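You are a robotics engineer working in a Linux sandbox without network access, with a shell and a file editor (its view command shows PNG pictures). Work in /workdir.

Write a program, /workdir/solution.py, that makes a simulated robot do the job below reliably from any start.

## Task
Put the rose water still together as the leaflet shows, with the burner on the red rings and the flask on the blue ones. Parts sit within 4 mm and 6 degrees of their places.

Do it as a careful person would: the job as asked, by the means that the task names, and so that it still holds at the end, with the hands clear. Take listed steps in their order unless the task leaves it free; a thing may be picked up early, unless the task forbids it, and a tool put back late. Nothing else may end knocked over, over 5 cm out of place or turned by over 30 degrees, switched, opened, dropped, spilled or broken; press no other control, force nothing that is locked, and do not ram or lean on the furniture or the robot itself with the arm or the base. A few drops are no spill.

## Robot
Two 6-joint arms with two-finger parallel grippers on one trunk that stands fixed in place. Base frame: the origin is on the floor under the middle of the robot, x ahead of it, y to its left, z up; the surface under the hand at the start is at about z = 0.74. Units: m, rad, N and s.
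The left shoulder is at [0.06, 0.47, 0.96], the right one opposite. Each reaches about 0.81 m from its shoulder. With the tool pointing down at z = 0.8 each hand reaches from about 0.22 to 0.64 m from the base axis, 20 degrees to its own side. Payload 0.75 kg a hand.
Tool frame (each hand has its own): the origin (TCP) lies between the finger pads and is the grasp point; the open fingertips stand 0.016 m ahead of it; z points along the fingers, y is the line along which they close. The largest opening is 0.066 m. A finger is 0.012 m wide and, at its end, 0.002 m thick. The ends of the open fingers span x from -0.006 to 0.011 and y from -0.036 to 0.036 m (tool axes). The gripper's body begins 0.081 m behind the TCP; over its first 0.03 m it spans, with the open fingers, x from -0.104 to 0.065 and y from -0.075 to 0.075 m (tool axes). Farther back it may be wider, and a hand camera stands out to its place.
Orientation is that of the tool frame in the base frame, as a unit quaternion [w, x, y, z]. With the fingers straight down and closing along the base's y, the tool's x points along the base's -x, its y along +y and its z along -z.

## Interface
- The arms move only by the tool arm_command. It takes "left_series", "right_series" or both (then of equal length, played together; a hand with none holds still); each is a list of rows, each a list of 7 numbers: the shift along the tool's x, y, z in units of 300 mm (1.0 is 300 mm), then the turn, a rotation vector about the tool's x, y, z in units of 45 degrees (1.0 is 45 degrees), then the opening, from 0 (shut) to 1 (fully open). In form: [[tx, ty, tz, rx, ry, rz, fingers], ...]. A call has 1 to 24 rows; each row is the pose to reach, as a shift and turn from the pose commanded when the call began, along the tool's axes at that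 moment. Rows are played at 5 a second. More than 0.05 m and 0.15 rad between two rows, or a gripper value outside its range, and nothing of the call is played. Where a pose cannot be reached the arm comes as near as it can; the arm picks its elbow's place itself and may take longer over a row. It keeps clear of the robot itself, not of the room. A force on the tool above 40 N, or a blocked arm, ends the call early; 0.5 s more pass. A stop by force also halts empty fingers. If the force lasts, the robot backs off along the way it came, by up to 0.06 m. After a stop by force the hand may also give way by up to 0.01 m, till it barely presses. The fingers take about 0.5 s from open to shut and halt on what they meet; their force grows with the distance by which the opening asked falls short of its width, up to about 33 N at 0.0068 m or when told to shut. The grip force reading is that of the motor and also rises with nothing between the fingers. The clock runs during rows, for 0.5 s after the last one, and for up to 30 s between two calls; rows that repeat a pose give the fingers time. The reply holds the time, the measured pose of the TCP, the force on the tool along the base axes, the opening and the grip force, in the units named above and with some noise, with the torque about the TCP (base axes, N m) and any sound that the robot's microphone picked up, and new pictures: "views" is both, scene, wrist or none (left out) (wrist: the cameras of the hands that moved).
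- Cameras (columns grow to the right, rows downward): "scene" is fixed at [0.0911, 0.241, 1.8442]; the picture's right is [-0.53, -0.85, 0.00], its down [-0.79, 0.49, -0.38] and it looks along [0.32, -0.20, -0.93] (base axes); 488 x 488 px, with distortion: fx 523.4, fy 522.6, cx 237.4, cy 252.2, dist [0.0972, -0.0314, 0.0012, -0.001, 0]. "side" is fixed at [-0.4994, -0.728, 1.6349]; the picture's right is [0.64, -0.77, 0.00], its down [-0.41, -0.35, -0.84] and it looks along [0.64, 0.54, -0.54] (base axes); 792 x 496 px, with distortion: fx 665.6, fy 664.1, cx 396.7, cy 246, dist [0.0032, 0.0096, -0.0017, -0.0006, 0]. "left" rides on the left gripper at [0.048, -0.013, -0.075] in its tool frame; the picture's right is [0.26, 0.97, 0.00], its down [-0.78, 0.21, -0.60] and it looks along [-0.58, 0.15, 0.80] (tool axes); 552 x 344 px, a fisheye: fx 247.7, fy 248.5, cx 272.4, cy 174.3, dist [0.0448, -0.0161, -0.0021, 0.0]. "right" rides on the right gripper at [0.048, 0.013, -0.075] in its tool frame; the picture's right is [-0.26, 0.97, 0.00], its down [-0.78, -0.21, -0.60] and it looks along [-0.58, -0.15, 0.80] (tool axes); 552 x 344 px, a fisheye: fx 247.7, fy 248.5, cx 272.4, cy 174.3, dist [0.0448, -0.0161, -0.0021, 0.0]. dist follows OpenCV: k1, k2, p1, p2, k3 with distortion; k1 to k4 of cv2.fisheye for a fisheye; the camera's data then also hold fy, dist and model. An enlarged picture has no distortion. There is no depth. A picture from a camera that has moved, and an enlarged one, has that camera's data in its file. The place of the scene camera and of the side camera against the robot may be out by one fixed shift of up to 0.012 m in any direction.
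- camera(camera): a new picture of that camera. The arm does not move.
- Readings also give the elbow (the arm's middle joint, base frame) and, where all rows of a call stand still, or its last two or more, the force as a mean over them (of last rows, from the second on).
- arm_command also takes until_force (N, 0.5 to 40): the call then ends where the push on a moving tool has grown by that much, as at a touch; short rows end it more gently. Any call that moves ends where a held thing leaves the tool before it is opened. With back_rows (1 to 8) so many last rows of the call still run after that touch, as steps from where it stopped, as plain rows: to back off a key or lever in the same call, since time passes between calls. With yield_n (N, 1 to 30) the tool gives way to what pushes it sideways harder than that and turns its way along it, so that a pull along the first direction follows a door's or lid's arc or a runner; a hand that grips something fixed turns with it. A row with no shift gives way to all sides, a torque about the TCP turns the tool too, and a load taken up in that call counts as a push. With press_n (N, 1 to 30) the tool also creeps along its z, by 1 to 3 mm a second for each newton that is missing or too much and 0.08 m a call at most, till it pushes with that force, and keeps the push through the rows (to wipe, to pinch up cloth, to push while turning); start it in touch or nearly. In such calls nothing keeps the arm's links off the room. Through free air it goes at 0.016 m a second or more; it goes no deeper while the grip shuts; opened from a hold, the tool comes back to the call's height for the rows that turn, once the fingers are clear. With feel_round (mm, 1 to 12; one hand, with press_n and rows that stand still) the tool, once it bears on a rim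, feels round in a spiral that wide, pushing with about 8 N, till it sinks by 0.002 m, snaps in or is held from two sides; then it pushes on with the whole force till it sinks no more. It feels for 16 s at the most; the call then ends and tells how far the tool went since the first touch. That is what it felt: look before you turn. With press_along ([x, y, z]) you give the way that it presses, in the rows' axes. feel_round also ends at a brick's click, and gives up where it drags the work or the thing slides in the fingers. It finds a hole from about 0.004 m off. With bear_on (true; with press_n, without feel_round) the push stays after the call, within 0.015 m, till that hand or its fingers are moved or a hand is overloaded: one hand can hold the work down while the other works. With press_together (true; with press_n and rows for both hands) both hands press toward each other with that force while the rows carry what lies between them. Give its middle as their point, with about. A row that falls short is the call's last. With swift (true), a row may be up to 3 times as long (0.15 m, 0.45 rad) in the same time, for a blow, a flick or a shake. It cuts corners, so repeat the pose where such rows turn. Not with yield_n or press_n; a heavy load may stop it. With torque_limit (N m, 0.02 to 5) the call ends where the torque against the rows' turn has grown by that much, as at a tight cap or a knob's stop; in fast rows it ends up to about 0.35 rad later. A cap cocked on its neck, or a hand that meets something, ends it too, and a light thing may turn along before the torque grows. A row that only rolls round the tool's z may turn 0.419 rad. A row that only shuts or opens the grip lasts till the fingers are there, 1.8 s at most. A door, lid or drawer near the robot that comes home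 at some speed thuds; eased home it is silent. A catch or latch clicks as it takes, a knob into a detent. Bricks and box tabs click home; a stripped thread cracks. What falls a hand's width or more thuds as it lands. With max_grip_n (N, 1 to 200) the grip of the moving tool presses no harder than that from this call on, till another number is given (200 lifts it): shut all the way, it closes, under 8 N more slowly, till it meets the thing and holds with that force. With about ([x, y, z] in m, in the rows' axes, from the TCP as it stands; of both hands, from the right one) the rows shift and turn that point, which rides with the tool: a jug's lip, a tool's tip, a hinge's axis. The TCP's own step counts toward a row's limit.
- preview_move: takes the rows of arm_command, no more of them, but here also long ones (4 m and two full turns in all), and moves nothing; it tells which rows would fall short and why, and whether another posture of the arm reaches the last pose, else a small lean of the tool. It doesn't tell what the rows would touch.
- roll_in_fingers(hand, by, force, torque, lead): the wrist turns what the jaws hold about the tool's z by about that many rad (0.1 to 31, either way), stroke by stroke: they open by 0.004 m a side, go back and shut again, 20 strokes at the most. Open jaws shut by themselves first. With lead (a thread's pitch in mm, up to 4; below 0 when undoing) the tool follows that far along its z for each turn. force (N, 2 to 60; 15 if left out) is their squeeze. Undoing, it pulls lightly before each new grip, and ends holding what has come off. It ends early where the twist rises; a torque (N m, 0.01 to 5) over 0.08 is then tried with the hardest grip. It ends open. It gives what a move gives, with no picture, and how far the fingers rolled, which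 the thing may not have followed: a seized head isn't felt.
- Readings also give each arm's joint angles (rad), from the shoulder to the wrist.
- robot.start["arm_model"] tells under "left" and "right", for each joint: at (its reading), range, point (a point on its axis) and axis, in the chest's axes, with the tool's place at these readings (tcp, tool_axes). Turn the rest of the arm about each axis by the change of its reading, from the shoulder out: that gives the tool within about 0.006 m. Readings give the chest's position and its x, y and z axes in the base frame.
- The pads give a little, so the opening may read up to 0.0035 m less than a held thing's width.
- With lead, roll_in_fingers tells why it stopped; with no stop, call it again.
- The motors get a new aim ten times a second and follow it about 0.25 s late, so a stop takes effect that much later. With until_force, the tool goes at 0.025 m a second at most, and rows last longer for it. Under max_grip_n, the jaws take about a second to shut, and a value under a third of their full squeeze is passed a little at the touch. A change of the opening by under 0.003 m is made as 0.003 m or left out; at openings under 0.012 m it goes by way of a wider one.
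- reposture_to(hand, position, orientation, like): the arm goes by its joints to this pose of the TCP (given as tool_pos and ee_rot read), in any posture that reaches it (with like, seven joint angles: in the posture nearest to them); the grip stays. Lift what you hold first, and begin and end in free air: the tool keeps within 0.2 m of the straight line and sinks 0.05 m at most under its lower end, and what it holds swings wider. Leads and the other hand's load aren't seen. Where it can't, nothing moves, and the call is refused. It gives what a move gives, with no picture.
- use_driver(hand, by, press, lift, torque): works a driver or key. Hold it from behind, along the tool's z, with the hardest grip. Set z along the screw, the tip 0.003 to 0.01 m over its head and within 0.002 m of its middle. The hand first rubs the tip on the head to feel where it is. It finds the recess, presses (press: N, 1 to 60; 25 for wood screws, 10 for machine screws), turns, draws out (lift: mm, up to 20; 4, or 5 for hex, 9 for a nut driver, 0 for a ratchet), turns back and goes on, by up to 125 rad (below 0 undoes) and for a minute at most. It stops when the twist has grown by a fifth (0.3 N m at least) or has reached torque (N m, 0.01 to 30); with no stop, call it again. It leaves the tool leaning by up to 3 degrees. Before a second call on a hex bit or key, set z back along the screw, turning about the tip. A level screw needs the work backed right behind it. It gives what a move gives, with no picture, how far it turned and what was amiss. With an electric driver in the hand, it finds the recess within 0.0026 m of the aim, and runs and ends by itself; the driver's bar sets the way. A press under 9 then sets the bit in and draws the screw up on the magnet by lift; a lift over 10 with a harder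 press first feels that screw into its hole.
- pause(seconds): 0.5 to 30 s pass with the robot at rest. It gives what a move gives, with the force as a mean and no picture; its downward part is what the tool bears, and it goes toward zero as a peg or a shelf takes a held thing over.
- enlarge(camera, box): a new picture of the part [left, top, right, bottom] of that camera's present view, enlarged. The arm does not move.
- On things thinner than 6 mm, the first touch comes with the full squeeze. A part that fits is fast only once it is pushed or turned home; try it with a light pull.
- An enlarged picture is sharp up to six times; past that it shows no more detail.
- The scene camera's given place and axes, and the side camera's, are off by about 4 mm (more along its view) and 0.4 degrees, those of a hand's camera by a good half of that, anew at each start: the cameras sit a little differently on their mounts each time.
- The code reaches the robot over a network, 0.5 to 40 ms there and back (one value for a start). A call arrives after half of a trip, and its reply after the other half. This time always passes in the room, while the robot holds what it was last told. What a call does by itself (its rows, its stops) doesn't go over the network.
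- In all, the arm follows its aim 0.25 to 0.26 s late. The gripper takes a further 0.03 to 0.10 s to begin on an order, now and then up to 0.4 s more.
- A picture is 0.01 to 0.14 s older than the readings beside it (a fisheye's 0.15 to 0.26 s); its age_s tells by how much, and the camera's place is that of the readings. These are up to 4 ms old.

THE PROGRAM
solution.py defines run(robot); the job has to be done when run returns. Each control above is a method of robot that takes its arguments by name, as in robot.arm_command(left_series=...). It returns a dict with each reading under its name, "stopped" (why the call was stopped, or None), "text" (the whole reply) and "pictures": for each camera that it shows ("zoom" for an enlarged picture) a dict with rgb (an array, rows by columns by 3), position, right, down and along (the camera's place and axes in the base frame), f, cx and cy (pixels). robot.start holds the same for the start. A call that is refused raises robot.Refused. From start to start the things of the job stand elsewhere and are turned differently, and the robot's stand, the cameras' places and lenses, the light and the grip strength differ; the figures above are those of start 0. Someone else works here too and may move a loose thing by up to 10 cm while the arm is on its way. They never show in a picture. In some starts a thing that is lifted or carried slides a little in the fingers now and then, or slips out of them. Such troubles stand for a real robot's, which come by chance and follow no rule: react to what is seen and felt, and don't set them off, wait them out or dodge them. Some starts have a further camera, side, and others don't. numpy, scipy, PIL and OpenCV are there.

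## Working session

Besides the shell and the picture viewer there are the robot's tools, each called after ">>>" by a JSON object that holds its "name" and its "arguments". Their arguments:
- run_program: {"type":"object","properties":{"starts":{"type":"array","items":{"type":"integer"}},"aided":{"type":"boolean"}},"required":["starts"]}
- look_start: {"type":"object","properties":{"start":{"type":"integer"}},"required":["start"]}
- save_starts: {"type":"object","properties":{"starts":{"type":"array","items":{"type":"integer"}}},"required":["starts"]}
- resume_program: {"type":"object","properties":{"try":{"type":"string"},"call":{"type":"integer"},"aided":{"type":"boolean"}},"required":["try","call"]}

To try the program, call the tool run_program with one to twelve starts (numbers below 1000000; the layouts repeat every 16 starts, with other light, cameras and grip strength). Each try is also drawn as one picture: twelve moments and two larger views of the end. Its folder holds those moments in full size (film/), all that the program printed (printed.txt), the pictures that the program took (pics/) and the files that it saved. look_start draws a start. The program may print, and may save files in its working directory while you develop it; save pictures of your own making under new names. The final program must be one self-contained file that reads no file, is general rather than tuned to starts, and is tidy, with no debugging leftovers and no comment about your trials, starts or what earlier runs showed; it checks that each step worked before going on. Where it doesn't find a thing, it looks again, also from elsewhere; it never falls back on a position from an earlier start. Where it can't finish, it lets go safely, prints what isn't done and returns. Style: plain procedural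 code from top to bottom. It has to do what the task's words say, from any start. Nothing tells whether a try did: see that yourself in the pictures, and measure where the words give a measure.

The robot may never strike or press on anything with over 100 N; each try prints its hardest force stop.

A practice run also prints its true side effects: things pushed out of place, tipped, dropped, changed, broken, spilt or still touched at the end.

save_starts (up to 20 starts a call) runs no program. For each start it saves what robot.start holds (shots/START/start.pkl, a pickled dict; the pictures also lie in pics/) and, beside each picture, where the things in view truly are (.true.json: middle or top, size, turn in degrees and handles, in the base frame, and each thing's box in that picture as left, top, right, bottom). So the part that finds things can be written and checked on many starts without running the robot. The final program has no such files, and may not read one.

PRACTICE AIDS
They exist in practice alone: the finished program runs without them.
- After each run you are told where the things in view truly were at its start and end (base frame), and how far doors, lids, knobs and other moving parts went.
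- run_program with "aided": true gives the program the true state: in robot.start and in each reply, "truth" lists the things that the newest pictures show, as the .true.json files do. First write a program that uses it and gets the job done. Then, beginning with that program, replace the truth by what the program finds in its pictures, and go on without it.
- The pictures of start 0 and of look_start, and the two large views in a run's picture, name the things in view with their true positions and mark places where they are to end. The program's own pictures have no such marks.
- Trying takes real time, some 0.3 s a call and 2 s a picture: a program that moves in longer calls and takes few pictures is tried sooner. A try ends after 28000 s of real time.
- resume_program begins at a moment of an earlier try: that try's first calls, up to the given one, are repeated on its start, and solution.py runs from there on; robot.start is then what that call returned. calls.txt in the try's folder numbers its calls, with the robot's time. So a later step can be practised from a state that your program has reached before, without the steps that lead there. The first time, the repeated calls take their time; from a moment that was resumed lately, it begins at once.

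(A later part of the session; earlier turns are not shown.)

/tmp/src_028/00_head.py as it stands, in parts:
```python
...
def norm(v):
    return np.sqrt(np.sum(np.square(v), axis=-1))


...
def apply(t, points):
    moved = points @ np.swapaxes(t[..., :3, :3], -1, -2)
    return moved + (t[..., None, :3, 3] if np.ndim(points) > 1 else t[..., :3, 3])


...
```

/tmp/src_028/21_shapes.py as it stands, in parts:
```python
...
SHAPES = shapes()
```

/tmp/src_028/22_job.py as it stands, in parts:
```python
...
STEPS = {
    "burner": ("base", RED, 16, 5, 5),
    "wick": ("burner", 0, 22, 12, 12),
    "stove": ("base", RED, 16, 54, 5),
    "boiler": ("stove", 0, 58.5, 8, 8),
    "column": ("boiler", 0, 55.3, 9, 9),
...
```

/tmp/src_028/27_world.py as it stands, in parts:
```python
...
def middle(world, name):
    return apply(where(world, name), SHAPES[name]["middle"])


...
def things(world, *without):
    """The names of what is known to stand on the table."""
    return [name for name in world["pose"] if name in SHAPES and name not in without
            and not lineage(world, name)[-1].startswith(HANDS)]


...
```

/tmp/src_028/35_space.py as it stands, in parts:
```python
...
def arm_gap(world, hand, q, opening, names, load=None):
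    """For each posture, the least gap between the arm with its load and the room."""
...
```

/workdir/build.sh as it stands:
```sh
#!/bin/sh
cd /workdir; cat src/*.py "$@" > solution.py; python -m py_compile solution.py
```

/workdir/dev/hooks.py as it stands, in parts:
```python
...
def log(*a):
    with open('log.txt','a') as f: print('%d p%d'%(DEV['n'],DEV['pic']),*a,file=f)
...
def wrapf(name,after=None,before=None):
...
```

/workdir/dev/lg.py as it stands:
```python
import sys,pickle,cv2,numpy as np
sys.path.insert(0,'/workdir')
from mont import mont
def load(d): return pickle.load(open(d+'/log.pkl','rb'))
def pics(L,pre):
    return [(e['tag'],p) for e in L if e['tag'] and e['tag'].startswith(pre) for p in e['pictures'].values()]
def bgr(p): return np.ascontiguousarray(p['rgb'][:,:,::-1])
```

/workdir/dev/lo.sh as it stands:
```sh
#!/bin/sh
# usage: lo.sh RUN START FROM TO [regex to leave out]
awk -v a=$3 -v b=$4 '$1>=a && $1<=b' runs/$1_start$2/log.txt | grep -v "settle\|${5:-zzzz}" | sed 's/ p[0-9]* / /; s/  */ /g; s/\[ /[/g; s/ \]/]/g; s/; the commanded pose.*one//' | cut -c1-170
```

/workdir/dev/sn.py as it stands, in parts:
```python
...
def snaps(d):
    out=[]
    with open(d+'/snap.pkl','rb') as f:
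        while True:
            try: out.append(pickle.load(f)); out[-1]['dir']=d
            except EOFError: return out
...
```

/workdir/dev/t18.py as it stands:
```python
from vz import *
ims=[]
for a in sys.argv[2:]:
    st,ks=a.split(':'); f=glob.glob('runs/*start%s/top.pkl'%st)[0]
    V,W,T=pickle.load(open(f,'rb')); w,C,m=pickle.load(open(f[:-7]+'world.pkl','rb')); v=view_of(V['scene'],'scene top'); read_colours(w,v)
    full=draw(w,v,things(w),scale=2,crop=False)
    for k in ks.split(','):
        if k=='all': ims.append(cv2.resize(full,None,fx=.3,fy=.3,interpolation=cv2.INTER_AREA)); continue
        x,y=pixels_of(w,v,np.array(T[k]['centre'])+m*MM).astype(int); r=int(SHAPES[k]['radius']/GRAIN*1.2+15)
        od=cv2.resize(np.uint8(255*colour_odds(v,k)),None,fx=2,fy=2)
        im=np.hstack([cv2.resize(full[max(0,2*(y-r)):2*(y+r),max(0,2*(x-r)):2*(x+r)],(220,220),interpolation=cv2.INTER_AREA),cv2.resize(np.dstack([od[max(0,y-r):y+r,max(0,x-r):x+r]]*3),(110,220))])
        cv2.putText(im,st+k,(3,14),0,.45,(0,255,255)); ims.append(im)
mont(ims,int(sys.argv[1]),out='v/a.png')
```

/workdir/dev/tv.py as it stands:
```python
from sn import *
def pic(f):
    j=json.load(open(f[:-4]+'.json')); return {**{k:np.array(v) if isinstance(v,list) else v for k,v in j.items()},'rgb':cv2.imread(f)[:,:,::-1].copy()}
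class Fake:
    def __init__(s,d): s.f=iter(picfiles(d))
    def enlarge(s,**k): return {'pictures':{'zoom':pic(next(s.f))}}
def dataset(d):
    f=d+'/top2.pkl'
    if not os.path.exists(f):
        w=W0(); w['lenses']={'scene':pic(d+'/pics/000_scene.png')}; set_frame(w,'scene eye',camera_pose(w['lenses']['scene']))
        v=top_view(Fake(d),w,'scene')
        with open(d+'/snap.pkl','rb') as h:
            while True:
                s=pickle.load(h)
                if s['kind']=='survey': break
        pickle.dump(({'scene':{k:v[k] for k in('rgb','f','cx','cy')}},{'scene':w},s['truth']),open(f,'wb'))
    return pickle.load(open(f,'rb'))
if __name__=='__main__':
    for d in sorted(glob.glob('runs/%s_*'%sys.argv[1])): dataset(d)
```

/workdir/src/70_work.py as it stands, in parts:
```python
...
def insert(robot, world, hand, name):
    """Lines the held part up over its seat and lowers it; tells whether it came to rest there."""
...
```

```bash
cd /workdir && grep -h "detect.*thermo" runs/028_start{129,138}/log.txt; sed -i "s#runs/\*start%s/top.pkl#runs/*start%s/top*.pkl#; s#f\[:-7\]+'world.pkl'#os.path.dirname(f)+'/world.pkl'#" dev/t18.py; python dev/t18.py 3 129:thermometer 138:thermometer 133:thermometer; python - <<'E'
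import sys; sys.path.insert(0,'dev')
from vz import *
best={}
for f in sorted(glob.glob('runs/*/world.pkl')):
    w,C,m=pickle.load(open(f,'rb'))
    for k in STEPS:
        far=[(s,apply(t,SHAPES[k]['middle'])) for s,t in C[k][0] if norm(apply(t,SHAPES[k]['middle'])-middle(w,k))>.03]
        if far: s,p=max(far,key=lambda x:x[0]); best.setdefault(k,[]).append((round(s,2),round(max(x[0] for x in C[k][0]),2),f[14:17],min(things(w),key=lambda n:norm(middle(w,n)-p))[:4]))
for k in best: print(k,' '.join('%.2f/%.2f %s %s;'%x for x in sorted(best[k],key=lambda x:x[1]-x[0])[:4]))
E
```

```text
16 p12   detect scene top eye thermometer 0.50 [ 394.1 -386.   763.2] tilt 21
31 p24   detect right top eye thermometer 0.74 [ 394.1 -387.8  763.3] tilt 19
18 p14   detect scene top eye thermometer 0.54 [ 753.6 -158.9  754.9] tilt 90
30 p23   detect right top eye thermometer 0.88 [ 387.8 -331.8  753.5] tilt 21
burner 0.49/0.73 132 bask; 0.56/0.84 117 bask; 0.57/0.85 129 bask; 0.50/0.78 137 bask;
wick 0.39/0.78 99/ base; 0.33/0.75 122 base; 0.34/0.77 133 base; 0.28/0.73 117 base;
stove 0.53/0.69 132 trip; 0.58/0.79 103 trip; 0.56/0.87 133 trip; 0.60/0.93 99/ trip;
boiler 0.53/0.68 14/ buck; 0.53/0.75 132 coil; 0.43/0.67 103 coil; 0.45/0.73 108 coil;
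column 0.39/0.82 130 burn; 0.38/0.82 141 burn; 0.36/0.80 14/ burn; 0.36/0.81 103 burn;
basket 0.56/0.79 130 base; 0.54/0.78 103 base; 0.51/0.79 132 base; 0.55/0.84 96/ base;
dome 0.78/0.94 108 coil; 0.76/1.00 106 coil; 0.71/0.97 96/ coil; 0.69/0.95 132 coil;
funnel 0.62/0.67 117 base; 0.62/0.68 99/ base; 0.61/0.68 133 base; 0.56/0.74 137 base;
tripod 0.31/0.85 103 buck; 0.35/0.90 101 buck; 0.25/0.81 132 base; 0.32/0.89 99/ base;
bucket 0.45/0.68 132 dome; 0.41/0.65 109 coil; 0.45/0.71 130 coil; 0.43/0.70 100 coil;
coil 0.54/0.79 130 burn; 0.38/0.65 100 colu; 0.39/0.66 103 colu; 0.47/0.74 131 coil;
pipe 0.50/0.74 130 stov; 0.46/0.79 133 leaf; 0.47/0.80 108 wick; 0.37/0.72 101 burn;
thermometer 0.51/0.53 138 funn; 0.33/0.50 129 base; 0.50/0.70 133 base; 0.43/0.74 106 base;
flask 0.42/0.83 100 funn; 0.47/0.88 138 funn; 0.44/0.87 137 funn; 0.42/0.89 97/ funn;
```

View /workdir/v/a.png

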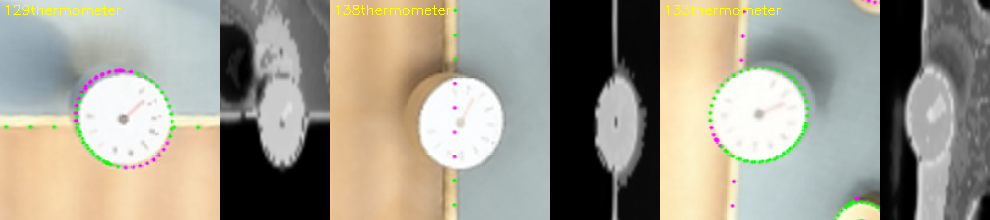

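```bash
cd /workdir; cat >> dev/hooks.py <<'E'
wrapf('cross_check',lambda r,b,robot,world:log('CROSS',r))
E
./build.sh dev/hooks.py
```

```text
(no output)
```

>>> {"name": "run_program", "arguments": {"starts": [130,146,128,134,135,136,139,140,142,143,145,148], "aided": true}}

```text
start 130: the program ran to its end; ended at 923 s after 660 calls; force stops 0; side effects: none; picture: runs/029_start130/film.png
truly, at the start (base frame, m): still base middle [0.451, -0.023, 0.751], turned -173.0 degrees; spirit burner middle [0.338, 0.235, 0.767], turned 25.0 degrees; wick holder middle [0.404, 0.487, 0.755], turned -137.0 degrees; stove ring middle [0.316, 0.463, 0.781], turned 74.0 degrees; copper boiler middle [0.545, 0.484, 0.781], turned 152.0 degrees; brass column middle [0.413, 0.333, 0.776], turned -90.0 degrees; petal basket middle [0.44, 0.255, 0.777], turned -179.0 degrees; onion dome middle [0.526, 0.307, 0.779], turned -166.0 degrees; blue flask middle [0.308, -0.162, 0.775], turned 18.0 degrees; small funnel middle [0.359, -0.242, 0.767], turned 47.0 degrees; tripod middle [0.5, -0.382, 0.795], turned 98.0 degrees; cooling bucket middle [0.443, -0.17, 0.785], turned -90.0 degrees; cooling coil middle [0.516, -0.248, 0.781], turned -78.0 degrees; swan neck pipe middle [0.55, -0.219, 0.797], turned -90.0 degrees; thermometer middle [0.308, -0.356, 0.764], turned 131.0 degrees; boiler board middle [0.438, 0.338, 0.752], turned -90.0 degrees
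truly, at the end (base frame, m): still base middle [0.451, -0.023, 0.751], turned -173.0 degrees; spirit burner middle [0.515, -0.015, 0.773], turned -80.0 degrees; wick holder middle [0.515, -0.015, 0.793], turned 37.0 degrees; stove ring middle [0.514, -0.015, 0.789], turned -100.0 degrees; copper boiler middle [0.514, -0.015, 0.847], turned 39.0 degrees; brass column middle [0.514, -0.015, 0.896], turned 146.0 degrees; petal basket middle [0.515, -0.016, 0.909], turned 93.0 degrees; onion dome middle [0.514, -0.016, 0.943], turned 102.0 degrees; blue flask middle [0.381, -0.03, 0.781], turned 29.0 degrees; small funnel middle [0.382, -0.03, 0.811], turned 115.0 degrees; tripod middle [0.38, -0.031, 0.801], turned -173.0 degrees; cooling bucket middle [0.38, -0.03, 0.875], turned -80.0 degrees; cooling coil middle [0.381, -0.03, 0.884], turned -114.0 degrees; swan neck pipe middle [0.447, -0.023, 0.967], turned -174.0 degrees; thermometer middle [0.513, -0.016, 1.01], turned -109.0 degrees
Looking again, as the fingers did not shut on the wick.
The still is put together.
calls 660 real 1601 cpu 234

start 146: the program did not end by itself; ended at 81 s after 48 calls; force stops 0; side effects: none; picture: runs/029_start146/film.png
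truly, at the start (base frame, m): still base middle [0.451, -0.023, 0.751], turned -173.0 degrees; spirit burner middle [0.338, 0.235, 0.767], turned 25.0 degrees; wick holder middle [0.404, 0.487, 0.755], turned -137.0 degrees; stove ring middle [0.316, 0.463, 0.781], turned 74.0 degrees; copper boiler middle [0.545, 0.484, 0.781], turned 152.0 degrees; brass column middle [0.413, 0.333, 0.776], turned -90.0 degrees; petal basket middle [0.44, 0.255, 0.777], turned -179.0 degrees; onion dome middle [0.526, 0.307, 0.779], turned -166.0 degrees; blue flask middle [0.308, -0.162, 0.775], turned 18.0 degrees; small funnel middle [0.359, -0.242, 0.767], turned 47.0 degrees; tripod middle [0.5, -0.382, 0.795], turned 97.0 degrees; cooling bucket middle [0.443, -0.17, 0.785], turned -90.0 degrees; cooling coil middle [0.516, -0.248, 0.781], turned -78.0 degrees; swan neck pipe middle [0.55, -0.219, 0.797], turned -90.0 degrees; thermometer middle [0.308, -0.356, 0.764], turned 130.0 degrees; boiler board middle [0.438, 0.338, 0.752], turned -90.0 degrees
truly, at the end (base frame, m): still base middle [0.451, -0.023, 0.751], turned -173.0 degrees; spirit burner middle [0.338, 0.235, 0.767], turned 25.0 degrees; wick holder middle [0.404, 0.487, 0.755], turned -137.0 degrees; stove ring middle [0.316, 0.463, 0.781], turned 74.0 degrees; copper boiler middle [0.545, 0.484, 0.781], turned 152.0 degrees; brass column middle [0.413, 0.333, 0.776], turned -90.0 degrees; petal basket middle [0.44, 0.255, 0.777], turned -179.0 degrees; onion dome middle [0.526, 0.307, 0.779], turned -166.0 degrees; blue flask middle [0.308, -0.162, 0.775], turned 18.0 degrees; small funnel middle [0.359, -0.242, 0.767], turned 47.0 degrees; tripod middle [0.5, -0.382, 0.795], turned 97.0 degrees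; cooling bucket middle [0.443, -0.17, 0.785], turned -90.0 degrees; cooling coil middle [0.516, -0.248, 0.781], turned -78.0 degrees; swan neck pipe middle [0.55, -0.219, 0.797], turned -90.0 degrees; thermometer middle [0.308, -0.356, 0.764], turned 130.0 degrees; boiler board middle [0.438, 0.338, 0.752], turned -90.0 degrees

start 128: the program ran to its end; ended at 1346 s after 938 calls; force stops 0; side effects: none; picture: runs/029_start128/film.png
truly, at the start (base frame, m): still base middle [0.508, 0.036, 0.751], turned -95.0 degrees; spirit burner middle [0.321, 0.233, 0.767], turned -4.0 degrees; wick holder middle [0.47, 0.335, 0.765], turned -95.0 degrees; stove ring middle [0.313, 0.414, 0.783], turned -113.0 degrees; copper boiler middle [0.513, 0.41, 0.782], turned -90.0 degrees; brass column middle [0.413, 0.333, 0.776], turned -90.0 degrees; petal basket middle [0.428, 0.243, 0.777], turned -90.0 degrees; onion dome middle [0.571, 0.293, 0.779], turned -173.0 degrees; blue flask middle [0.443, -0.179, 0.775], turned 60.0 degrees; small funnel middle [0.362, -0.099, 0.757], turned -170.0 degrees; tripod middle [0.575, -0.382, 0.792], turned 119.0 degrees; cooling bucket middle [0.307, -0.023, 0.775], turned -171.0 degrees; cooling coil middle [0.402, -0.351, 0.801], turned -171.0 degrees; swan neck pipe middle [0.55, -0.219, 0.797], turned -90.0 degrees; thermometer middle [0.289, -0.384, 0.763], turned 165.0 degrees; boiler board middle [0.438, 0.338, 0.752], turned -90.0 degrees
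truly, at the end (base frame, m): still base middle [0.449, 0.031, 0.751], turned -88.0 degrees; spirit burner middle [0.446, 0.095, 0.773], turned -132.0 degrees; wick holder middle [0.446, 0.095, 0.793], turned -149.0 degrees; stove ring middle [0.446, 0.095, 0.789], turned -37.0 degrees; copper boiler middle [0.445, 0.095, 0.847], turned -131.0 degrees; brass column middle [0.445, 0.095, 0.896], turned -115.0 degrees; petal basket middle [0.445, 0.095, 0.909], turned 140.0 degrees; onion dome middle [0.446, 0.094, 0.943], turned 163.0 degrees; blue flask middle [0.452, -0.039, 0.781], turned 64.0 degrees; small funnel middle [0.452, -0.039, 0.811], turned 174.0 degrees; tripod middle [0.452, -0.04, 0.801], turned 152.0 degrees; cooling bucket middle [0.453, -0.04, 0.875], turned 172.0 degrees; cooling coil middle [0.453, -0.04, 0.884], turned -48.0 degrees; swan neck pipe middle [0.45, 0.028, 0.967], turned -87.0 degrees; thermometer middle [0.447, 0.095, 1.01], turned -47.0 degrees
Looking again, as the basket is not seen where it should be.
Looking again, as the burner is not seen in the fingers.
Looking again, as the burner is not seen where it should be.
The still is put together.
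calls 938 real 2243 cpu 475

start 134: the program ran to its end; ended at 737 s after 547 calls; force stops 0; side effects: none; picture: runs/029_start134/film.png
truly, at the start (base frame, m): still base middle [0.398, 0.043, 0.751], turned 173.0 degrees; spirit burner middle [0.326, 0.252, 0.767], turned -90.0 degrees; wick holder middle [0.338, 0.353, 0.765], turned 92.0 degrees; stove ring middle [0.384, 0.465, 0.783], turned 93.0 degrees; copper boiler middle [0.588, 0.39, 0.78], turned 31.0 degrees; brass column middle [0.399, 0.359, 0.776], turned 13.0 degrees; petal basket middle [0.443, 0.28, 0.777], turned 164.0 degrees; onion dome middle [0.525, 0.262, 0.779], turned -77.0 degrees; blue flask middle [0.357, -0.161, 0.775], turned -127.0 degrees; small funnel middle [0.337, -0.084, 0.757], turned -41.0 degrees; tripod middle [0.498, -0.378, 0.795], turned 127.0 degrees; cooling bucket middle [0.443, -0.17, 0.785], turned -90.0 degrees; cooling coil middle [0.37, -0.343, 0.801], turned 108.0 degrees; swan neck pipe middle [0.55, -0.219, 0.797], turned -90.0 degrees; thermometer middle [0.284, -0.311, 0.754], turned 175.0 degrees; boiler board middle [0.43, 0.345, 0.752], turned -90.0 degrees
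truly, at the end (base frame, m): still base middle [0.398, 0.043, 0.751], turned 173.0 degrees; spirit burner middle [0.461, 0.035, 0.773], turned 16.0 degrees; wick holder middle [0.462, 0.036, 0.793], turned 19.0 degrees; stove ring middle [0.461, 0.035, 0.789], turned -56.0 degrees; copper boiler middle [0.461, 0.035, 0.847], turned -11.0 degrees; brass column middle [0.461, 0.035, 0.896], turned -112.0 degrees; petal basket middle [0.462, 0.035, 0.909], turned 67.0 degrees; onion dome middle [0.461, 0.035, 0.943], turned -144.0 degrees; blue flask middle [0.328, 0.051, 0.781], turned -29.0 degrees; small funnel middle [0.329, 0.051, 0.811], turned -50.0 degrees; tripod middle [0.328, 0.05, 0.801], turned 173.0 degrees; cooling bucket middle [0.328, 0.05, 0.875], turned -53.0 degrees; cooling coil middle [0.329, 0.051, 0.884], turned 62.0 degrees; swan neck pipe middle [0.395, 0.043, 0.967], turned 173.0 degrees; thermometer middle [0.462, 0.035, 1.01], turned 85.0 degrees
The still is put together.
calls 547 real 1381 cpu 179

start 135: the program ran to its end; ended at 821 s after 657 calls; force stops 0; side effects: none; picture: runs/029_start135/film.png
truly, at the start (base frame, m): still base middle [0.487, 0.091, 0.751], turned -69.0 degrees; spirit burner middle [0.471, 0.47, 0.767], turned -104.0 degrees; wick holder middle [0.305, 0.433, 0.765], turned 121.0 degrees; stove ring middle [0.352, 0.536, 0.781], turned 124.0 degrees; copper boiler middle [0.581, 0.468, 0.782], turned 79.0 degrees; brass column middle [0.397, 0.388, 0.776], turned -30.0 degrees; petal basket middle [0.428, 0.293, 0.777], turned -90.0 degrees; onion dome middle [0.508, 0.332, 0.779], turned 35.0 degrees; blue flask middle [0.366, -0.116, 0.775], turned -36.0 degrees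; small funnel middle [0.288, 0.014, 0.757], turned -150.0 degrees; tripod middle [0.541, -0.33, 0.795], turned 91.0 degrees; cooling bucket middle [0.443, -0.12, 0.785], turned -90.0 degrees; cooling coil middle [0.367, -0.345, 0.801], turned -19.0 degrees; swan neck pipe middle [0.55, -0.169, 0.797], turned -90.0 degrees; thermometer middle [0.502, -0.208, 0.764], turned -39.0 degrees; boiler board middle [0.438, 0.388, 0.752], turned -90.0 degrees
truly, at the end (base frame, m): still base middle [0.429, 0.074, 0.751], turned -52.0 degrees; spirit burner middle [0.389, 0.125, 0.773], turned -153.0 degrees; wick holder middle [0.389, 0.125, 0.793], turned -48.0 degrees; stove ring middle [0.389, 0.125, 0.789], turned 117.0 degrees; copper boiler middle [0.388, 0.126, 0.847], turned 42.0 degrees; brass column middle [0.388, 0.125, 0.896], turned -61.0 degrees; petal basket middle [0.389, 0.124, 0.909], turned -103.0 degrees; onion dome middle [0.388, 0.124, 0.943], turned 15.0 degrees; blue flask middle [0.473, 0.019, 0.781], turned 19.0 degrees; small funnel middle [0.472, 0.019, 0.811], turned 141.0 degrees; tripod middle [0.472, 0.019, 0.801], turned 68.0 degrees; cooling bucket middle [0.472, 0.019, 0.875], turned -65.0 degrees; cooling coil middle [0.472, 0.019, 0.884], turned -86.0 degrees; swan neck pipe middle [0.43, 0.072, 0.967], turned -51.0 degrees; thermometer middle [0.388, 0.123, 1.01], turned 38.0 degrees
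The still is put together.
calls 657 real 1474 cpu 177

start 136: the program ran to its end; ended at 710 s after 539 calls; force stops 0; side effects: none; picture: runs/029_start136/film.png
truly, at the start (base frame, m): still base middle [0.478, 0.051, 0.751], turned -90.0 degrees; spirit burner middle [0.312, 0.237, 0.767], turned 18.0 degrees; wick holder middle [0.437, 0.445, 0.765], turned -115.0 degrees; stove ring middle [0.36, 0.493, 0.78], turned 106.0 degrees; copper boiler middle [0.579, 0.424, 0.782], turned 64.0 degrees; brass column middle [0.385, 0.349, 0.776], turned 100.0 degrees; petal basket middle [0.422, 0.245, 0.777], turned -91.0 degrees; onion dome middle [0.502, 0.295, 0.779], turned -56.0 degrees; blue flask middle [0.384, -0.133, 0.775], turned -22.0 degrees; small funnel middle [0.314, -0.104, 0.757], turned -177.0 degrees; tripod middle [0.328, -0.252, 0.795], turned 57.0 degrees; cooling bucket middle [0.48, -0.17, 0.785], turned -81.0 degrees; cooling coil middle [0.483, -0.351, 0.801], turned 61.0 degrees; swan neck pipe middle [0.55, -0.219, 0.797], turned -90.0 degrees; thermometer middle [0.298, -0.353, 0.764], turned 58.0 degrees; boiler board middle [0.433, 0.34, 0.752], turned -91.0 degrees
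truly, at the end (base frame, m): still base middle [0.478, 0.051, 0.751], turned -90.0 degrees; spirit burner middle [0.479, 0.115, 0.773], turned -101.0 degrees; wick holder middle [0.48, 0.115, 0.793], turned -143.0 degrees; stove ring middle [0.479, 0.116, 0.789], turned 7.0 degrees; copper boiler middle [0.479, 0.115, 0.847], turned 20.0 degrees; brass column middle [0.479, 0.116, 0.896], turned 70.0 degrees; petal basket middle [0.48, 0.116, 0.909], turned 149.0 degrees; onion dome middle [0.479, 0.116, 0.943], turned -74.0 degrees; blue flask middle [0.478, -0.019, 0.781], turned 44.0 degrees; small funnel middle [0.478, -0.019, 0.811], turned -102.0 degrees; tripod middle [0.478, -0.018, 0.801], turned 150.0 degrees; cooling bucket middle [0.478, -0.019, 0.875], turned -63.0 degrees; cooling coil middle [0.479, -0.018, 0.884], turned 167.0 degrees; swan neck pipe middle [0.479, 0.05, 0.967], turned -90.0 degrees; thermometer middle [0.479, 0.117, 1.01], turned -159.0 degrees
Looking again, as the basket is not seen where it should be.
The still is put together.
calls 539 real 1279 cpu 167

start 139: the program ran to its end; ended at 682 s after 542 calls; force stops 0; side effects: none; picture: runs/029_start139/film.png
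truly, at the start (base frame, m): still base middle [0.454, 0.044, 0.751], turned -93.0 degrees; spirit burner middle [0.333, 0.269, 0.767], turned -89.0 degrees; wick holder middle [0.53, 0.332, 0.765], turned -64.0 degrees; stove ring middle [0.342, 0.459, 0.783], turned -58.0 degrees; copper boiler middle [0.601, 0.439, 0.778], turned 10.0 degrees; brass column middle [0.411, 0.357, 0.776], turned -89.0 degrees; petal basket middle [0.428, 0.268, 0.777], turned -89.0 degrees; onion dome middle [0.509, 0.271, 0.779], turned 1.0 degrees; blue flask middle [0.326, -0.16, 0.775], turned 85.0 degrees; small funnel middle [0.335, -0.066, 0.757], turned -6.0 degrees; tripod middle [0.46, -0.378, 0.795], turned 164.0 degrees; cooling bucket middle [0.411, -0.17, 0.785], turned -88.0 degrees; cooling coil middle [0.403, -0.27, 0.803], turned -88.0 degrees; swan neck pipe middle [0.519, -0.216, 0.797], turned -88.0 degrees; thermometer middle [0.552, -0.373, 0.764], turned -80.0 degrees; boiler board middle [0.436, 0.363, 0.752], turned -89.0 degrees
truly, at the end (base frame, m): still base middle [0.454, 0.044, 0.751], turned -93.0 degrees; spirit burner middle [0.457, 0.108, 0.773], turned 35.0 degrees; wick holder middle [0.458, 0.108, 0.793], turned -101.0 degrees; stove ring middle [0.457, 0.108, 0.789], turned 138.0 degrees; copper boiler middle [0.457, 0.108, 0.847], turned -42.0 degrees; brass column middle [0.457, 0.109, 0.896], turned -109.0 degrees; petal basket middle [0.457, 0.108, 0.909], turned -98.0 degrees; onion dome middle [0.456, 0.108, 0.943], turned -12.0 degrees; blue flask middle [0.45, -0.026, 0.781], turned 177.0 degrees; small funnel middle [0.449, -0.026, 0.811], turned 12.0 degrees; tripod middle [0.449, -0.027, 0.801], turned 147.0 degrees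; cooling bucket middle [0.449, -0.027, 0.875], turned -61.0 degrees; cooling coil middle [0.449, -0.027, 0.884], turned -150.0 degrees; swan neck pipe middle [0.453, 0.04, 0.967], turned -93.0 degrees; thermometer middle [0.456, 0.107, 1.01], turned -96.0 degrees; cooler board middle [0.408, -0.262, 0.771], turned -88.0 degrees
The still is put together.
calls 542 real 1263 cpu 142

start 140: the program ran to its end; ended at 739 s after 570 calls; force stops 0; side effects: none; picture: runs/029_start140/film.png
truly, at the start (base frame, m): still base middle [0.513, 0.042, 0.751], turned -98.0 degrees; spirit burner middle [0.352, 0.259, 0.767], turned 66.0 degrees; wick holder middle [0.331, 0.319, 0.755], turned -165.0 degrees; stove ring middle [0.435, 0.455, 0.783], turned 49.0 degrees; copper boiler middle [0.621, 0.493, 0.779], turned -86.0 degrees; brass column middle [0.463, 0.333, 0.776], turned -90.0 degrees; petal basket middle [0.452, 0.233, 0.777], turned 67.0 degrees; onion dome middle [0.545, 0.308, 0.779], turned -49.0 degrees; blue flask middle [0.383, -0.103, 0.769], turned -4.0 degrees; small funnel middle [0.364, -0.197, 0.767], turned -35.0 degrees; tripod middle [0.553, -0.354, 0.795], turned -90.0 degrees; cooling bucket middle [0.517, -0.171, 0.785], turned -157.0 degrees; cooling coil middle [0.44, -0.311, 0.801], turned -78.0 degrees; swan neck pipe middle [0.6, -0.219, 0.797], turned -90.0 degrees; thermometer middle [0.648, -0.329, 0.754], turned -23.0 degrees; boiler board middle [0.488, 0.338, 0.752], turned -90.0 degrees
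truly, at the end (base frame, m): still base middle [0.477, 0.027, 0.751], turned -89.0 degrees; spirit burner middle [0.476, 0.09, 0.773], turned 172.0 degrees; wick holder middle [0.476, 0.09, 0.793], turned -69.0 degrees; stove ring middle [0.475, 0.091, 0.789], turned 17.0 degrees; copper boiler middle [0.476, 0.091, 0.847], turned -149.0 degrees; brass column middle [0.475, 0.091, 0.896], turned -115.0 degrees; onion dome middle [0.476, 0.092, 0.943], turned -64.0 degrees; blue flask middle [0.478, -0.044, 0.781], turned -37.0 degrees; small funnel middle [0.478, -0.044, 0.811], turned -117.0 degrees; tripod middle [0.479, -0.043, 0.801], turned -89.0 degrees; cooling bucket middle [0.478, -0.043, 0.875], turned -156.0 degrees; cooling coil middle [0.478, -0.043, 0.884], turned -132.0 degrees; swan neck pipe middle [0.477, 0.025, 0.967], turned -89.0 degrees; thermometer middle [0.476, 0.092, 1.01], turned -22.0 degrees
The still is put together.
calls 570 real 1357 cpu 160

start 142: the program ran to its end; ended at 956 s after 670 calls; force stops 1, the hardest at 40 N; side effects: none; picture: runs/029_start142/film.png
truly, at the start (base frame, m): still base middle [0.455, 0.098, 0.751], turned 176.0 degrees; spirit burner middle [0.325, 0.262, 0.767], turned 30.0 degrees; wick holder middle [0.464, 0.298, 0.765], turned -21.0 degrees; stove ring middle [0.294, 0.421, 0.783], turned 45.0 degrees; copper boiler middle [0.604, 0.44, 0.778], turned 120.0 degrees; brass column middle [0.406, 0.46, 0.776], turned -130.0 degrees; petal basket middle [0.468, 0.364, 0.777], turned 97.0 degrees; onion dome middle [0.464, 0.232, 0.779], turned -123.0 degrees; blue flask middle [0.436, -0.169, 0.775], turned -122.0 degrees; small funnel middle [0.33, -0.214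, 0.767], turned -24.0 degrees; tripod middle [0.53, -0.368, 0.795], turned -160.0 degrees; cooling bucket middle [0.335, -0.051, 0.775], turned -168.0 degrees; cooling coil middle [0.454, -0.257, 0.801], turned 167.0 degrees; swan neck pipe middle [0.543, -0.22, 0.797], turned -87.0 degrees; thermometer middle [0.282, -0.334, 0.754], turned -62.0 degrees; boiler board middle [0.438, 0.338, 0.752], turned -90.0 degrees
truly, at the end (base frame, m): still base middle [0.438, 0.071, 0.751], turned 169.0 degrees; spirit burner middle [0.5, 0.06, 0.773], turned 121.0 degrees; wick holder middle [0.501, 0.059, 0.793], turned -107.0 degrees; stove ring middle [0.501, 0.058, 0.789], turned 138.0 degrees; copper boiler middle [0.501, 0.058, 0.847], turned 88.0 degrees; brass column middle [0.501, 0.058, 0.896], turned 98.0 degrees; petal basket middle [0.502, 0.057, 0.909], turned -11.0 degrees; onion dome middle [0.5, 0.059, 0.943], turned 164.0 degrees; blue flask middle [0.369, 0.085, 0.781], turned -42.0 degrees; small funnel middle [0.369, 0.086, 0.811], turned 103.0 degrees; tripod middle [0.37, 0.085, 0.801], turned -75.0 degrees; cooling bucket middle [0.37, 0.085, 0.875], turned -161.0 degrees; cooling coil middle [0.37, 0.085, 0.884], turned -113.0 degrees; swan neck pipe middle [0.435, 0.072, 0.967], turned 169.0 degrees; thermometer middle [0.501, 0.059, 1.01], turned 78.0 degrees
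Looking again, as stopped in row 1 (left hand): the force on the tool passed its limit at 40 N (the readings are from after the stop); the commanded pose is now the measured one.
Looking again, as stopped in row 6 (right hand): the held thing left the tool; the commanded pose is now the measured one.
The still is put together.
calls 670 real 1624 cpu 239

start 143: the program ran to its end; ended at 721 s after 559 calls; force stops 0; side effects: none; picture: runs/029_start143/film.png
truly, at the start (base frame, m): still base middle [0.535, 0.032, 0.751], turned -88.0 degrees; spirit burner middle [0.515, 0.337, 0.767], turned -90.0 degrees; wick holder middle [0.564, 0.334, 0.765], turned 79.0 degrees; stove ring middle [0.341, 0.472, 0.779], turned -10.0 degrees; copper boiler middle [0.649, 0.429, 0.779], turned -163.0 degrees; brass column middle [0.458, 0.471, 0.776], turned 159.0 degrees; petal basket middle [0.367, 0.358, 0.777], turned 35.0 degrees; onion dome middle [0.516, 0.234, 0.779], turned 68.0 degrees; blue flask middle [0.36, -0.132, 0.775], turned 60.0 degrees; small funnel middle [0.339, -0.058, 0.757], turned 167.0 degrees; tripod middle [0.568, -0.373, 0.795], turned -8.0 degrees; cooling bucket middle [0.526, -0.171, 0.785], turned 170.0 degrees; cooling coil middle [0.413, -0.309, 0.801], turned -97.0 degrees; swan neck pipe middle [0.594, -0.241, 0.797], turned -94.0 degrees; thermometer middle [0.43, -0.374, 0.764], turned 70.0 degrees; boiler board middle [0.488, 0.338, 0.752], turned -90.0 degrees
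truly, at the end (base frame, m): still base middle [0.474, 0.034, 0.751], turned -71.0 degrees; spirit burner middle [0.453, 0.095, 0.773], turned -122.0 degrees; wick holder middle [0.453, 0.095, 0.793], turned 54.0 degrees; stove ring middle [0.453, 0.095, 0.789], turned -172.0 degrees; copper boiler middle [0.454, 0.096, 0.847], turned 150.0 degrees; brass column middle [0.453, 0.096, 0.896], turned 109.0 degrees; petal basket middle [0.453, 0.096, 0.909], turned 124.0 degrees; onion dome middle [0.453, 0.096, 0.943], turned 52.0 degrees; blue flask middle [0.496, -0.032, 0.781], turned -4.0 degrees; small funnel middle [0.496, -0.033, 0.811], turned 153.0 degrees; tripod middle [0.496, -0.032, 0.801], turned 49.0 degrees; cooling bucket middle [0.496, -0.033, 0.875], turned -177.0 degrees; cooling coil middle [0.496, -0.033, 0.884], turned 11.0 degrees; swan neck pipe middle [0.475, 0.032, 0.967], turned -72.0 degrees; thermometer middle [0.454, 0.095, 1.01], turned -149.0 degrees
The still is put together.
calls 559 real 1334 cpu 144

start 145: the program ran to its end; ended at 1735 s after 1101 calls; force stops 0; side effects: none; picture: runs/029_start145/film.png
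truly, at the start (base frame, m): still base middle [0.437, 0.058, 0.751], turned -90.0 degrees; spirit burner middle [0.304, 0.273, 0.767], turned -81.0 degrees; wick holder middle [0.28, 0.47, 0.755], turned 53.0 degrees; stove ring middle [0.353, 0.445, 0.783], turned -95.0 degrees; copper boiler middle [0.544, 0.424, 0.782], turned 129.0 degrees; brass column middle [0.363, 0.349, 0.776], turned 116.0 degrees; petal basket middle [0.412, 0.264, 0.777], turned -95.0 degrees; onion dome middle [0.514, 0.285, 0.779], turned -95.0 degrees; blue flask middle [0.245, -0.183, 0.759], turned 82.0 degrees; small funnel middle [0.331, -0.103, 0.757], turned 112.0 degrees; tripod middle [0.503, -0.354, 0.795], turned -90.0 degrees; cooling bucket middle [0.458, -0.153, 0.785], turned 123.0 degrees; cooling coil middle [0.39, -0.276, 0.801], turned 122.0 degrees; swan neck pipe middle [0.55, -0.219, 0.797], turned -90.0 degrees; thermometer middle [0.388, -0.39, 0.764], turned -140.0 degrees; boiler board middle [0.43, 0.358, 0.752], turned -95.0 degrees
truly, at the end (base frame, m): still base middle [0.437, 0.058, 0.751], turned -90.0 degrees; spirit burner middle [0.437, 0.123, 0.773], turned 157.0 degrees; wick holder middle [0.437, 0.122, 0.793], turned 12.0 degrees; stove ring middle [0.438, 0.122, 0.789], turned 117.0 degrees; copper boiler middle [0.439, 0.122, 0.847], turned 88.0 degrees; brass column middle [0.436, 0.122, 0.899], turned 100.0 degrees; petal basket middle [0.424, 0.12, 0.903], turned -90.0 degrees; onion dome middle [0.423, 0.308, 0.772], turned 59.0 degrees; blue flask middle [0.437, -0.011, 0.781], turned -16.0 degrees; small funnel middle [0.437, -0.011, 0.811], turned 117.0 degrees; tripod middle [0.503, -0.354, 0.795], turned -90.0 degrees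; cooling bucket middle [0.458, -0.153, 0.785], turned 123.0 degrees; cooling coil middle [0.39, -0.276, 0.801], turned 122.0 degrees; swan neck pipe middle [0.55, -0.219, 0.797], turned -90.0 degrees; thermometer middle [0.388, -0.39, 0.764], turned -140.0 degrees
Looking again, as the column is not seen where it should be.
Looking again, as the column is not seen where it should be.
Looking again, as the column is not seen where it should be.
Looking again, as the column is not seen where it should be.
Looking again, as the column is not seen where it should be.
Looking again, as the column is not seen where it should be.
Looking again, as the column is not seen where it should be.
olution.py", line 2265, in w
    try: r=f(*a,**k)
           ~^^^^^^^^
  File "solution.py", line 1600, in survey
    view, scores = top_view(robot, world, "scene"), {}
                   ~~~~~~~~^^^^^^^^^^^^^^^^^^^^^^^
  File "solution.py", line 1258, in top_view
    tile = robot.enlarge(camera=camera, box=[x, y, x + 152, y + 152])["pictures"]["zoom"]
           ~~~~~~~~~~~~~^^^^^^^^^^^^^^^^^^^^^^^^^^^^^^^^^^^^^^^^^^^^^
  File "solution.py", line 2254, in f
    if DEV['n']>LIMIT: raise RuntimeError('call limit')
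                       ^^^^^^^^^^^^^^^^^^^^^^^^^^^^^^^^
RuntimeError: call limit

calls 1101 real 2723 cpu 696

start 148: the program ran to its end; ended at 895 s after 643 calls; force stops 0; side effects: none; picture: runs/029_start148/film.png
truly, at the start (base frame, m): still base middle [0.426, 0.039, 0.751], turned 13.0 degrees; spirit burner middle [0.335, 0.233, 0.767], turned 145.0 degrees; wick holder middle [0.388, 0.48, 0.755], turned -79.0 degrees; stove ring middle [0.337, 0.413, 0.783], turned -92.0 degrees; copper boiler middle [0.533, 0.394, 0.782], turned 2.0 degrees; brass column middle [0.394, 0.326, 0.776], turned -92.0 degrees; petal basket middle [0.406, 0.236, 0.777], turned -92.0 degrees; onion dome middle [0.531, 0.254, 0.779], turned 98.0 degrees; blue flask middle [0.243, -0.147, 0.76], turned 96.0 degrees; small funnel middle [0.372, -0.228, 0.767], turned -96.0 degrees; tripod middle [0.508, -0.349, 0.795], turned -89.0 degrees; cooling bucket middle [0.407, -0.15, 0.785], turned 93.0 degrees; cooling coil middle [0.283, -0.378, 0.791], turned 176.0 degrees; swan neck pipe middle [0.553, -0.213, 0.797], turned -89.0 degrees; thermometer middle [0.41, -0.351, 0.764], turned -87.0 degrees; cooler board middle [0.441, -0.257, 0.771], turned -89.0 degrees
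truly, at the end (base frame, m): still base middle [0.413, 0.018, 0.751], turned 8.0 degrees; spirit burner middle [0.35, 0.008, 0.773], turned 124.0 degrees; stove ring middle [0.35, 0.009, 0.789], turned -151.0 degrees; copper boiler middle [0.35, 0.009, 0.847], turned -48.0 degrees; brass column middle [0.35, 0.009, 0.896], turned -116.0 degrees; petal basket middle [0.35, 0.008, 0.909], turned -113.0 degrees; onion dome middle [0.35, 0.008, 0.943], turned 56.0 degrees; blue flask middle [0.483, 0.028, 0.781], turned 130.0 degrees; small funnel middle [0.482, 0.028, 0.811], turned -176.0 degrees; tripod middle [0.482, 0.027, 0.801], turned 9.0 degrees; cooling bucket middle [0.481, 0.026, 0.875], turned 28.0 degrees; cooling coil middle [0.482, 0.026, 0.884], turned 105.0 degrees; swan neck pipe middle [0.415, 0.017, 0.967], turned 8.0 degrees; thermometer middle [0.348, 0.008, 1.01], turned 59.0 degrees
Looking again, as the tripod is not seen where it should be.
The still is put together.
calls 643 real 1542 cpu 229
```

```bash
cd /workdir; dev/lo.sh 029 128 0 130 "glide\|around\| see " | head -60; echo; dev/lo.sh 029 128 215 232; echo; dev/lo.sh 029 145 315 345
```

```text
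0 free_hand left
1 free_hand right
2 SURVEY lost all
2 park left
3 park right
16 detect scene top eye boiler board 0.54 [435.7 339.2 751.8] tilt 0
16 detect scene top eye cooler board 0.56 [436.5 -256. 771.7] tilt 0
16 detect scene top eye leaflet 0.54 [739.1 106.4 871.5] tilt 0
16 detect scene top eye base 0.71 [505.6 42.5 750.7] tilt 0
16 detect scene top eye stove 0.99 [310.4 417.3 783.] tilt 0
16 detect scene top eye tripod 0.93 [571.9 -376.1 792.9] tilt 11
16 detect scene top eye boiler 0.99 [509.7 413.8 782.3] tilt 0
16 detect scene top eye bucket 0.74 [304.6 -18.5 775.2] tilt 1
16 detect scene top eye dome 0.65 [402.3 -368.3 779.3] tilt 1
16 detect scene top eye pipe 0.92 [548. -215.8 793.4] tilt 1
16 detect scene top eye coil 0.50 [318.3 241.9 801.2] tilt 2
16 detect scene top eye column 0.95 [410.1 337.1 776.9] tilt 1
16 detect scene top eye burner 0.63 [427. 246.6 767.8] tilt 5
16 detect scene top eye basket 0.48 [507.4 109.2 788.5] tilt 16
16 detect scene top eye flask 0.86 [440.3 -174.1 775.2] tilt 0
16 detect scene top eye funnel 0.76 [359.6 -96.3 757.4] tilt 8
16 detect scene top eye thermometer 0.46 [286.6 -390.7 754.8] tilt 29
16 detect scene top eye wick 0.94 [467.2 338.8 765.6] tilt 0
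21 NOTSEEN coil l0.19/189 d [0. 0. 0.] [0. 0. 0.] hands 0.0 0.0 err [-83.7 592.9 0.2] tilt 2/0
24 NOTSEEN basket l0.24/170 d [0. 0. 0.] [0. 0. 0.] hands 0.0 0.0 err [81.3 -137.5 8.5] tilt 21/0
29 NOTSEEN coil l0.10/159 d [0. 0. 0.] [0. 0. 0.] hands 0.0 0.0 err [-83.8 591.7 0.5] tilt 2/0
30 NOTSEEN basket l0.15/154 d [0. 0. 0.] [0. 0. 0.] hands 0.0 0.0 err [81.3 -137.5 8.5] tilt 21/0
40 CROSS ['coil', 'basket']
51 detect right top eye coil 0.46 [399.6 -349.3 801.1] tilt 1
51 detect right top eye basket 0.35 [314.8 229.4 780.8] tilt 16
51 detect right top eye thermometer 0.73 [287.9 -386.3 763.4] tilt 17
64 detect left top eye coil 0.45 [542.3 298.2 800.8] tilt 12
64 detect left top eye basket 0.45 [314.7 238.5 779.6] tilt 12
66 SURVEYED lost set() seated [] cpu 75
66 PLAN basket aside left w13 lean 26 rest at [508. 109. 789.] tilt 21
66 approach left basket
70 NOTSEEN basket l0.22/178 d [0. 0. 0.] [0. 0. 0.] hands 0.0 0.0 err [80.9 -138.7 8.3] tilt 21/0
70 TROUBLE in lose the basket is not seen where it should be
70 free_hand left
71 free_hand right
72 SURVEY lost {'basket'}
72 park left
75 park right
89 NOTSEEN coil s0.42/209 d [0. 0. 0.] [0. 0. 0.] hands 0.0 0.0 err [-84.6 591.1 0.] tilt 3/0
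89 detect scene top eye coil 0.48 [317.8 241.2 801.1] tilt 2
89 detect scene top eye basket 0.41 [412.9 368.8 778.7] tilt 4
98 NOTSEEN coil l0.19/200 d [0. 0. 0.] [0. 0. 0.] hands 0.0 0.0 err [-85.2 591.8 -0.2] tilt 2/0
102 NOTSEEN coil l0.11/166 d [0. 0. 0.] [0. 0. 0.] hands 0.0 0.0 err [-85.4 591.5 -0.2] tilt 2/0
111 CROSS ['coil']
122 detect right top eye coil 0.54 [398.7 -349.9 801.] tilt 1
122 detect right top eye basket 0.46 [313.4 230.3 776.8] tilt 1

216 see base r0.56/392 l0.57/192 d [0.2 -0.2 0.] [0. 0. 0.1] hands 0.7 2.3 err [-3.7 2.8 -0.3] tilt 0/0
217 glide [0.6 -0.1 1.6] F [-8.6, 10.1, 3.3]
219 see burner l0.48/95 r0.29/81 d [-0.2 -0.3 0.6] [-0.5 2.4 0.3] hands 0.9 2.0 off [0. -0.3 12.3] 2.2 err [121.3 -135.6 18.1] tilt 2/0
220 glide [0.2 -1. 4.8] F [8.4, -9.6, -1.7]
221 glide [1. -1.3 4.3] F [-0.4, -0.8, 6.5]
222 glide [0.9 -0.9 4.2] F [-5.0, 5.2, 8.0]
223 glide [1.6 -1.4 3.4] F [3.5, -3.4, 8.2]
224 glide [1.7 -1.7 3.3] F [-4.5, 3.4, 5.0]
225 glide [3.4 -3.7 9.9] F [-1.4, 1.7, 10.9]
227 NOTSEEN burner l0.29/95 r0.19/80 d [0. 0. 0.] [0. 0. 0.] hands 0.0 0.0 off [3.9 -4.2 8.9] 1.6 err [124.8 -138.9 14.8] tilt 2/0
227 TROUBLE in check_hold the burner is not seen in the fingers
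227 free_hand left
228 lift left burner
229 glide [-0. -0.2 -2.1] F [-0.2, -0.4, -8.2]
230 see burner l0.43/95 d [3.8 -0.4 -3.] [-2.5 1.6 1.1] hands 1.2 0.1 err [121.1 -134.9 42.9] tilt 3/0
230 set_down left burner
232 around left [-1.2 -0.6 0.2 3. 0.8 6.7]

315 around right [-0.5 -0.2 0.1 -2.7 4.5 1.9]
316 see funnel r0.93/109 d [-0.2 -0.1 0.4] [-0.4 -0.2 0.] hands 0.0 0.0 err [-3.3 -6.1 0.7] tilt 0/0
316 GRASP funnel right tilt 7 w 0.038 q [0.9 0.6 1.8 -0. 0.7 0.1]
317 glide [0.9 0.9 1.6] F [-4.0, -6.5, 2.8]
318 see funnel r0.91/107 d [0. -0.1 0.2] [-0. 0.1 -0.] hands 0.0 0.0 err [-3.1 -6.1 0.4] tilt 0/0
319 glide [0.1 0.7 -0.2] F [-7.0, -7.5, 3.9]
321 width 36.4 of 38 33.1
321 lift right funnel
322 glide [0.7 0.9 0.9] F [0.8, 1.3, -5.9]
323 see funnel r0.84/101 d [0. 0.3 -0.4] [-0.1 0.1 0.] hands 0.0 0.4 err [-2.9 -5.8 0.] tilt 0/0
323 insert right funnel
326 see funnel r0.83/101 l0.63/52 d [0.1 -0.1 -0.1] [0.3 0. -0.] hands 0.6 1.0 off [0.7 0.5 24.6] 0.3 err [-2.6 -5.7 -0.8] tilt 0/0
328 see flask l0.67/39 r0.73/76 d [-0. -0.1 0.] [0. 0. -0.] hands 0.1 0.3 off [-0.3 0.1 -0.4] 1.0 err [-3.3 -6.5 -0.4] tilt 1/0
329 glide [0.5 0.1 -2.1] F [3.2, 4.0, 4.3]
331 see funnel r0.80/101 l0.62/52 d [0. 0. -0.1] [0. 0. -0.] hands 0.1 0.1 off [0.3 0.1 16.7] 0.2 err [-2.8 -6.2 -0.8] tilt 0/0
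332 glide [-0.2 0.1 -0.3] F [15.5, 17.7, -2.3]
333 glide [-0.2 0.1 -1.1] F [2.3, 4.1, 4.1]
334 glide [0.9 0.8 1.1] F [8.5, 10.4, 10.9]
336 see funnel r0.82/101 l0.69/36 d [0.3 0.1 -0.2] [-0.2 0.7 0.] hands 0.1 0.1 off [0.2 0.8 0.1] 0.4 err [-2.6 -5.4 -0.4] tilt 0/0
336 open_hand right
337 TEXT ['heard: thud']
339 glide [-0.3 0.7 1.9] F [5.9, 6.8, -3.5]
341 see funnel r0.89/109 l0.64/69 d [-0.2 0. 0.1] [0.4 -0.2 -0.] hands 0.5 0.8 off [0. 0.9 0.1] 0.4 err [-2.8 -5.4 -0.3] tilt 0/0
341 DONE funnel err [-2.8 -5.4 -0.3] tilt 0/0 lost real 879 cpu 111
341 free_hand left
342 free_hand right
343 SURVEY lost set()
343 park left
345 park right
```

```bash
cd /workdir && ls runs/029_start145/film; grep -E "^(326|336|337|341) " runs/029_start145/calls.txt; cat > dev/t47.py <<'E'
from tv import *
S=snaps('runs/029_start145')
for s in S:
    if s['kind']=='confirm' and 280<s['n']<345:
        w=s['world']; T=s['truth']; g=[arm_gap(w,'right',w['right']['q'],w['right']['width'],[k])*1e3 for k in('boiler','column','dome')]
        print(s['n'],s['name'],np.round(g),'q',w['right']['q'],[(T[k]['centre'],T[k]['tilt']) for k in('column','dome')])
E
python dev/t47.py; python dev/sn.py 4 330 29:145:331,336,341,376
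```

```text
00_0s.png
01_74s.png
02_124s.png
03_177s.png
04_253s.png
05_401s.png
06_556s.png
07_877s.png
08_1035s.png
09_1216s.png
10_1508s.png
11_1735s.png
326 442.9 s enlarge
336 450.3 s enlarge
337 452.5 s arm_command
341 456.0 s enlarge
282 flask [15. 15. 15.] q [ 1.22  0.88  1.06 -0.26  1.24  1.79] [([0.437, 0.122, 0.896], 0), ([0.436, 0.122, 0.943], 0)]
286 flask [25. 25. 25.] q [0.82 0.95 1.03 0.59 1.33 1.11] [([0.437, 0.122, 0.896], 0), ([0.436, 0.122, 0.943], 0)]
288 flask [25. 25. 25.] q [0.84 0.98 1.03 0.58 1.3  1.12] [([0.437, 0.122, 0.896], 0), ([0.436, 0.122, 0.943], 0)]
294 flask [25. 25. 25.] q [0.86 0.95 1.03 0.58 1.31 1.14] [([0.437, 0.122, 0.896], 0), ([0.436, 0.122, 0.943], 0)]
298 flask [25. 25. 25.] q [ 1.13  0.74  1.63 -1.66  0.73  2.2 ] [([0.437, 0.122, 0.896], 0), ([0.436, 0.122, 0.943], 0)]
300 base [25. 25. 25.] q [ 1.13  0.74  1.63 -1.66  0.73  2.2 ] [([0.437, 0.122, 0.896], 0), ([0.436, 0.122, 0.943], 0)]
303 flask [25. 25. 25.] q [ 1.12  0.74  1.63 -1.64  0.7   2.17] [([0.437, 0.122, 0.896], 0), ([0.436, 0.122, 0.943], 0)]
307 flask [20. 20. 20.] q [ 1.12  0.78  1.63 -1.69  0.71  2.22] [([0.437, 0.122, 0.896], 0), ([0.436, 0.122, 0.943], 0)]
312 flask [25. 25. 25.] q [ 1.18  0.68  1.74 -1.66  0.75  2.24] [([0.437, 0.122, 0.896], 0), ([0.436, 0.122, 0.943], 0)]
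316 funnel [25. 25. 25.] q [0.93 0.46 1.77 0.   0.76 0.09] [([0.437, 0.122, 0.896], 0), ([0.436, 0.122, 0.943], 0)]
318 funnel [25. 25. 25.] q [ 0.94  0.5   1.76 -0.01  0.73  0.11] [([0.437, 0.122, 0.896], 0), ([0.436, 0.122, 0.943], 0)]
323 funnel [25. 25. 25.] q [ 0.94  0.5   1.74 -0.01  0.76  0.11] [([0.437, 0.122, 0.896], 0), ([0.436, 0.122, 0.943], 0)]
326 funnel [25. 25. 25.] q [ 0.88  0.89  0.83  0.02  1.27 -0.06] [([0.437, 0.122, 0.896], 0), ([0.436, 0.122, 0.943], 0)]
328 flask [25. 25. 25.] q [ 0.88  0.89  0.83  0.02  1.27 -0.06] [([0.437, 0.122, 0.896], 0), ([0.436, 0.122, 0.943], 0)]
331 funnel [25. 25. 25.] q [ 0.88  0.9   0.83  0.02  1.26 -0.08] [([0.437, 0.122, 0.896], 0), ([0.436, 0.122, 0.943], 0)]
336 funnel [25. 25. 25.] q [ 0.88  0.91  0.87  0.03  1.2  -0.09] [([0.436, 0.122, 0.899], 67), ([0.313, 0.089, 0.803], 124)]
341 funnel [25. 25. 25.] q [ 0.88  0.85  0.86  0.03  1.28 -0.09] [([0.436, 0.122, 0.899], 67), ([0.362, 0.107, 0.767], 96)]
```

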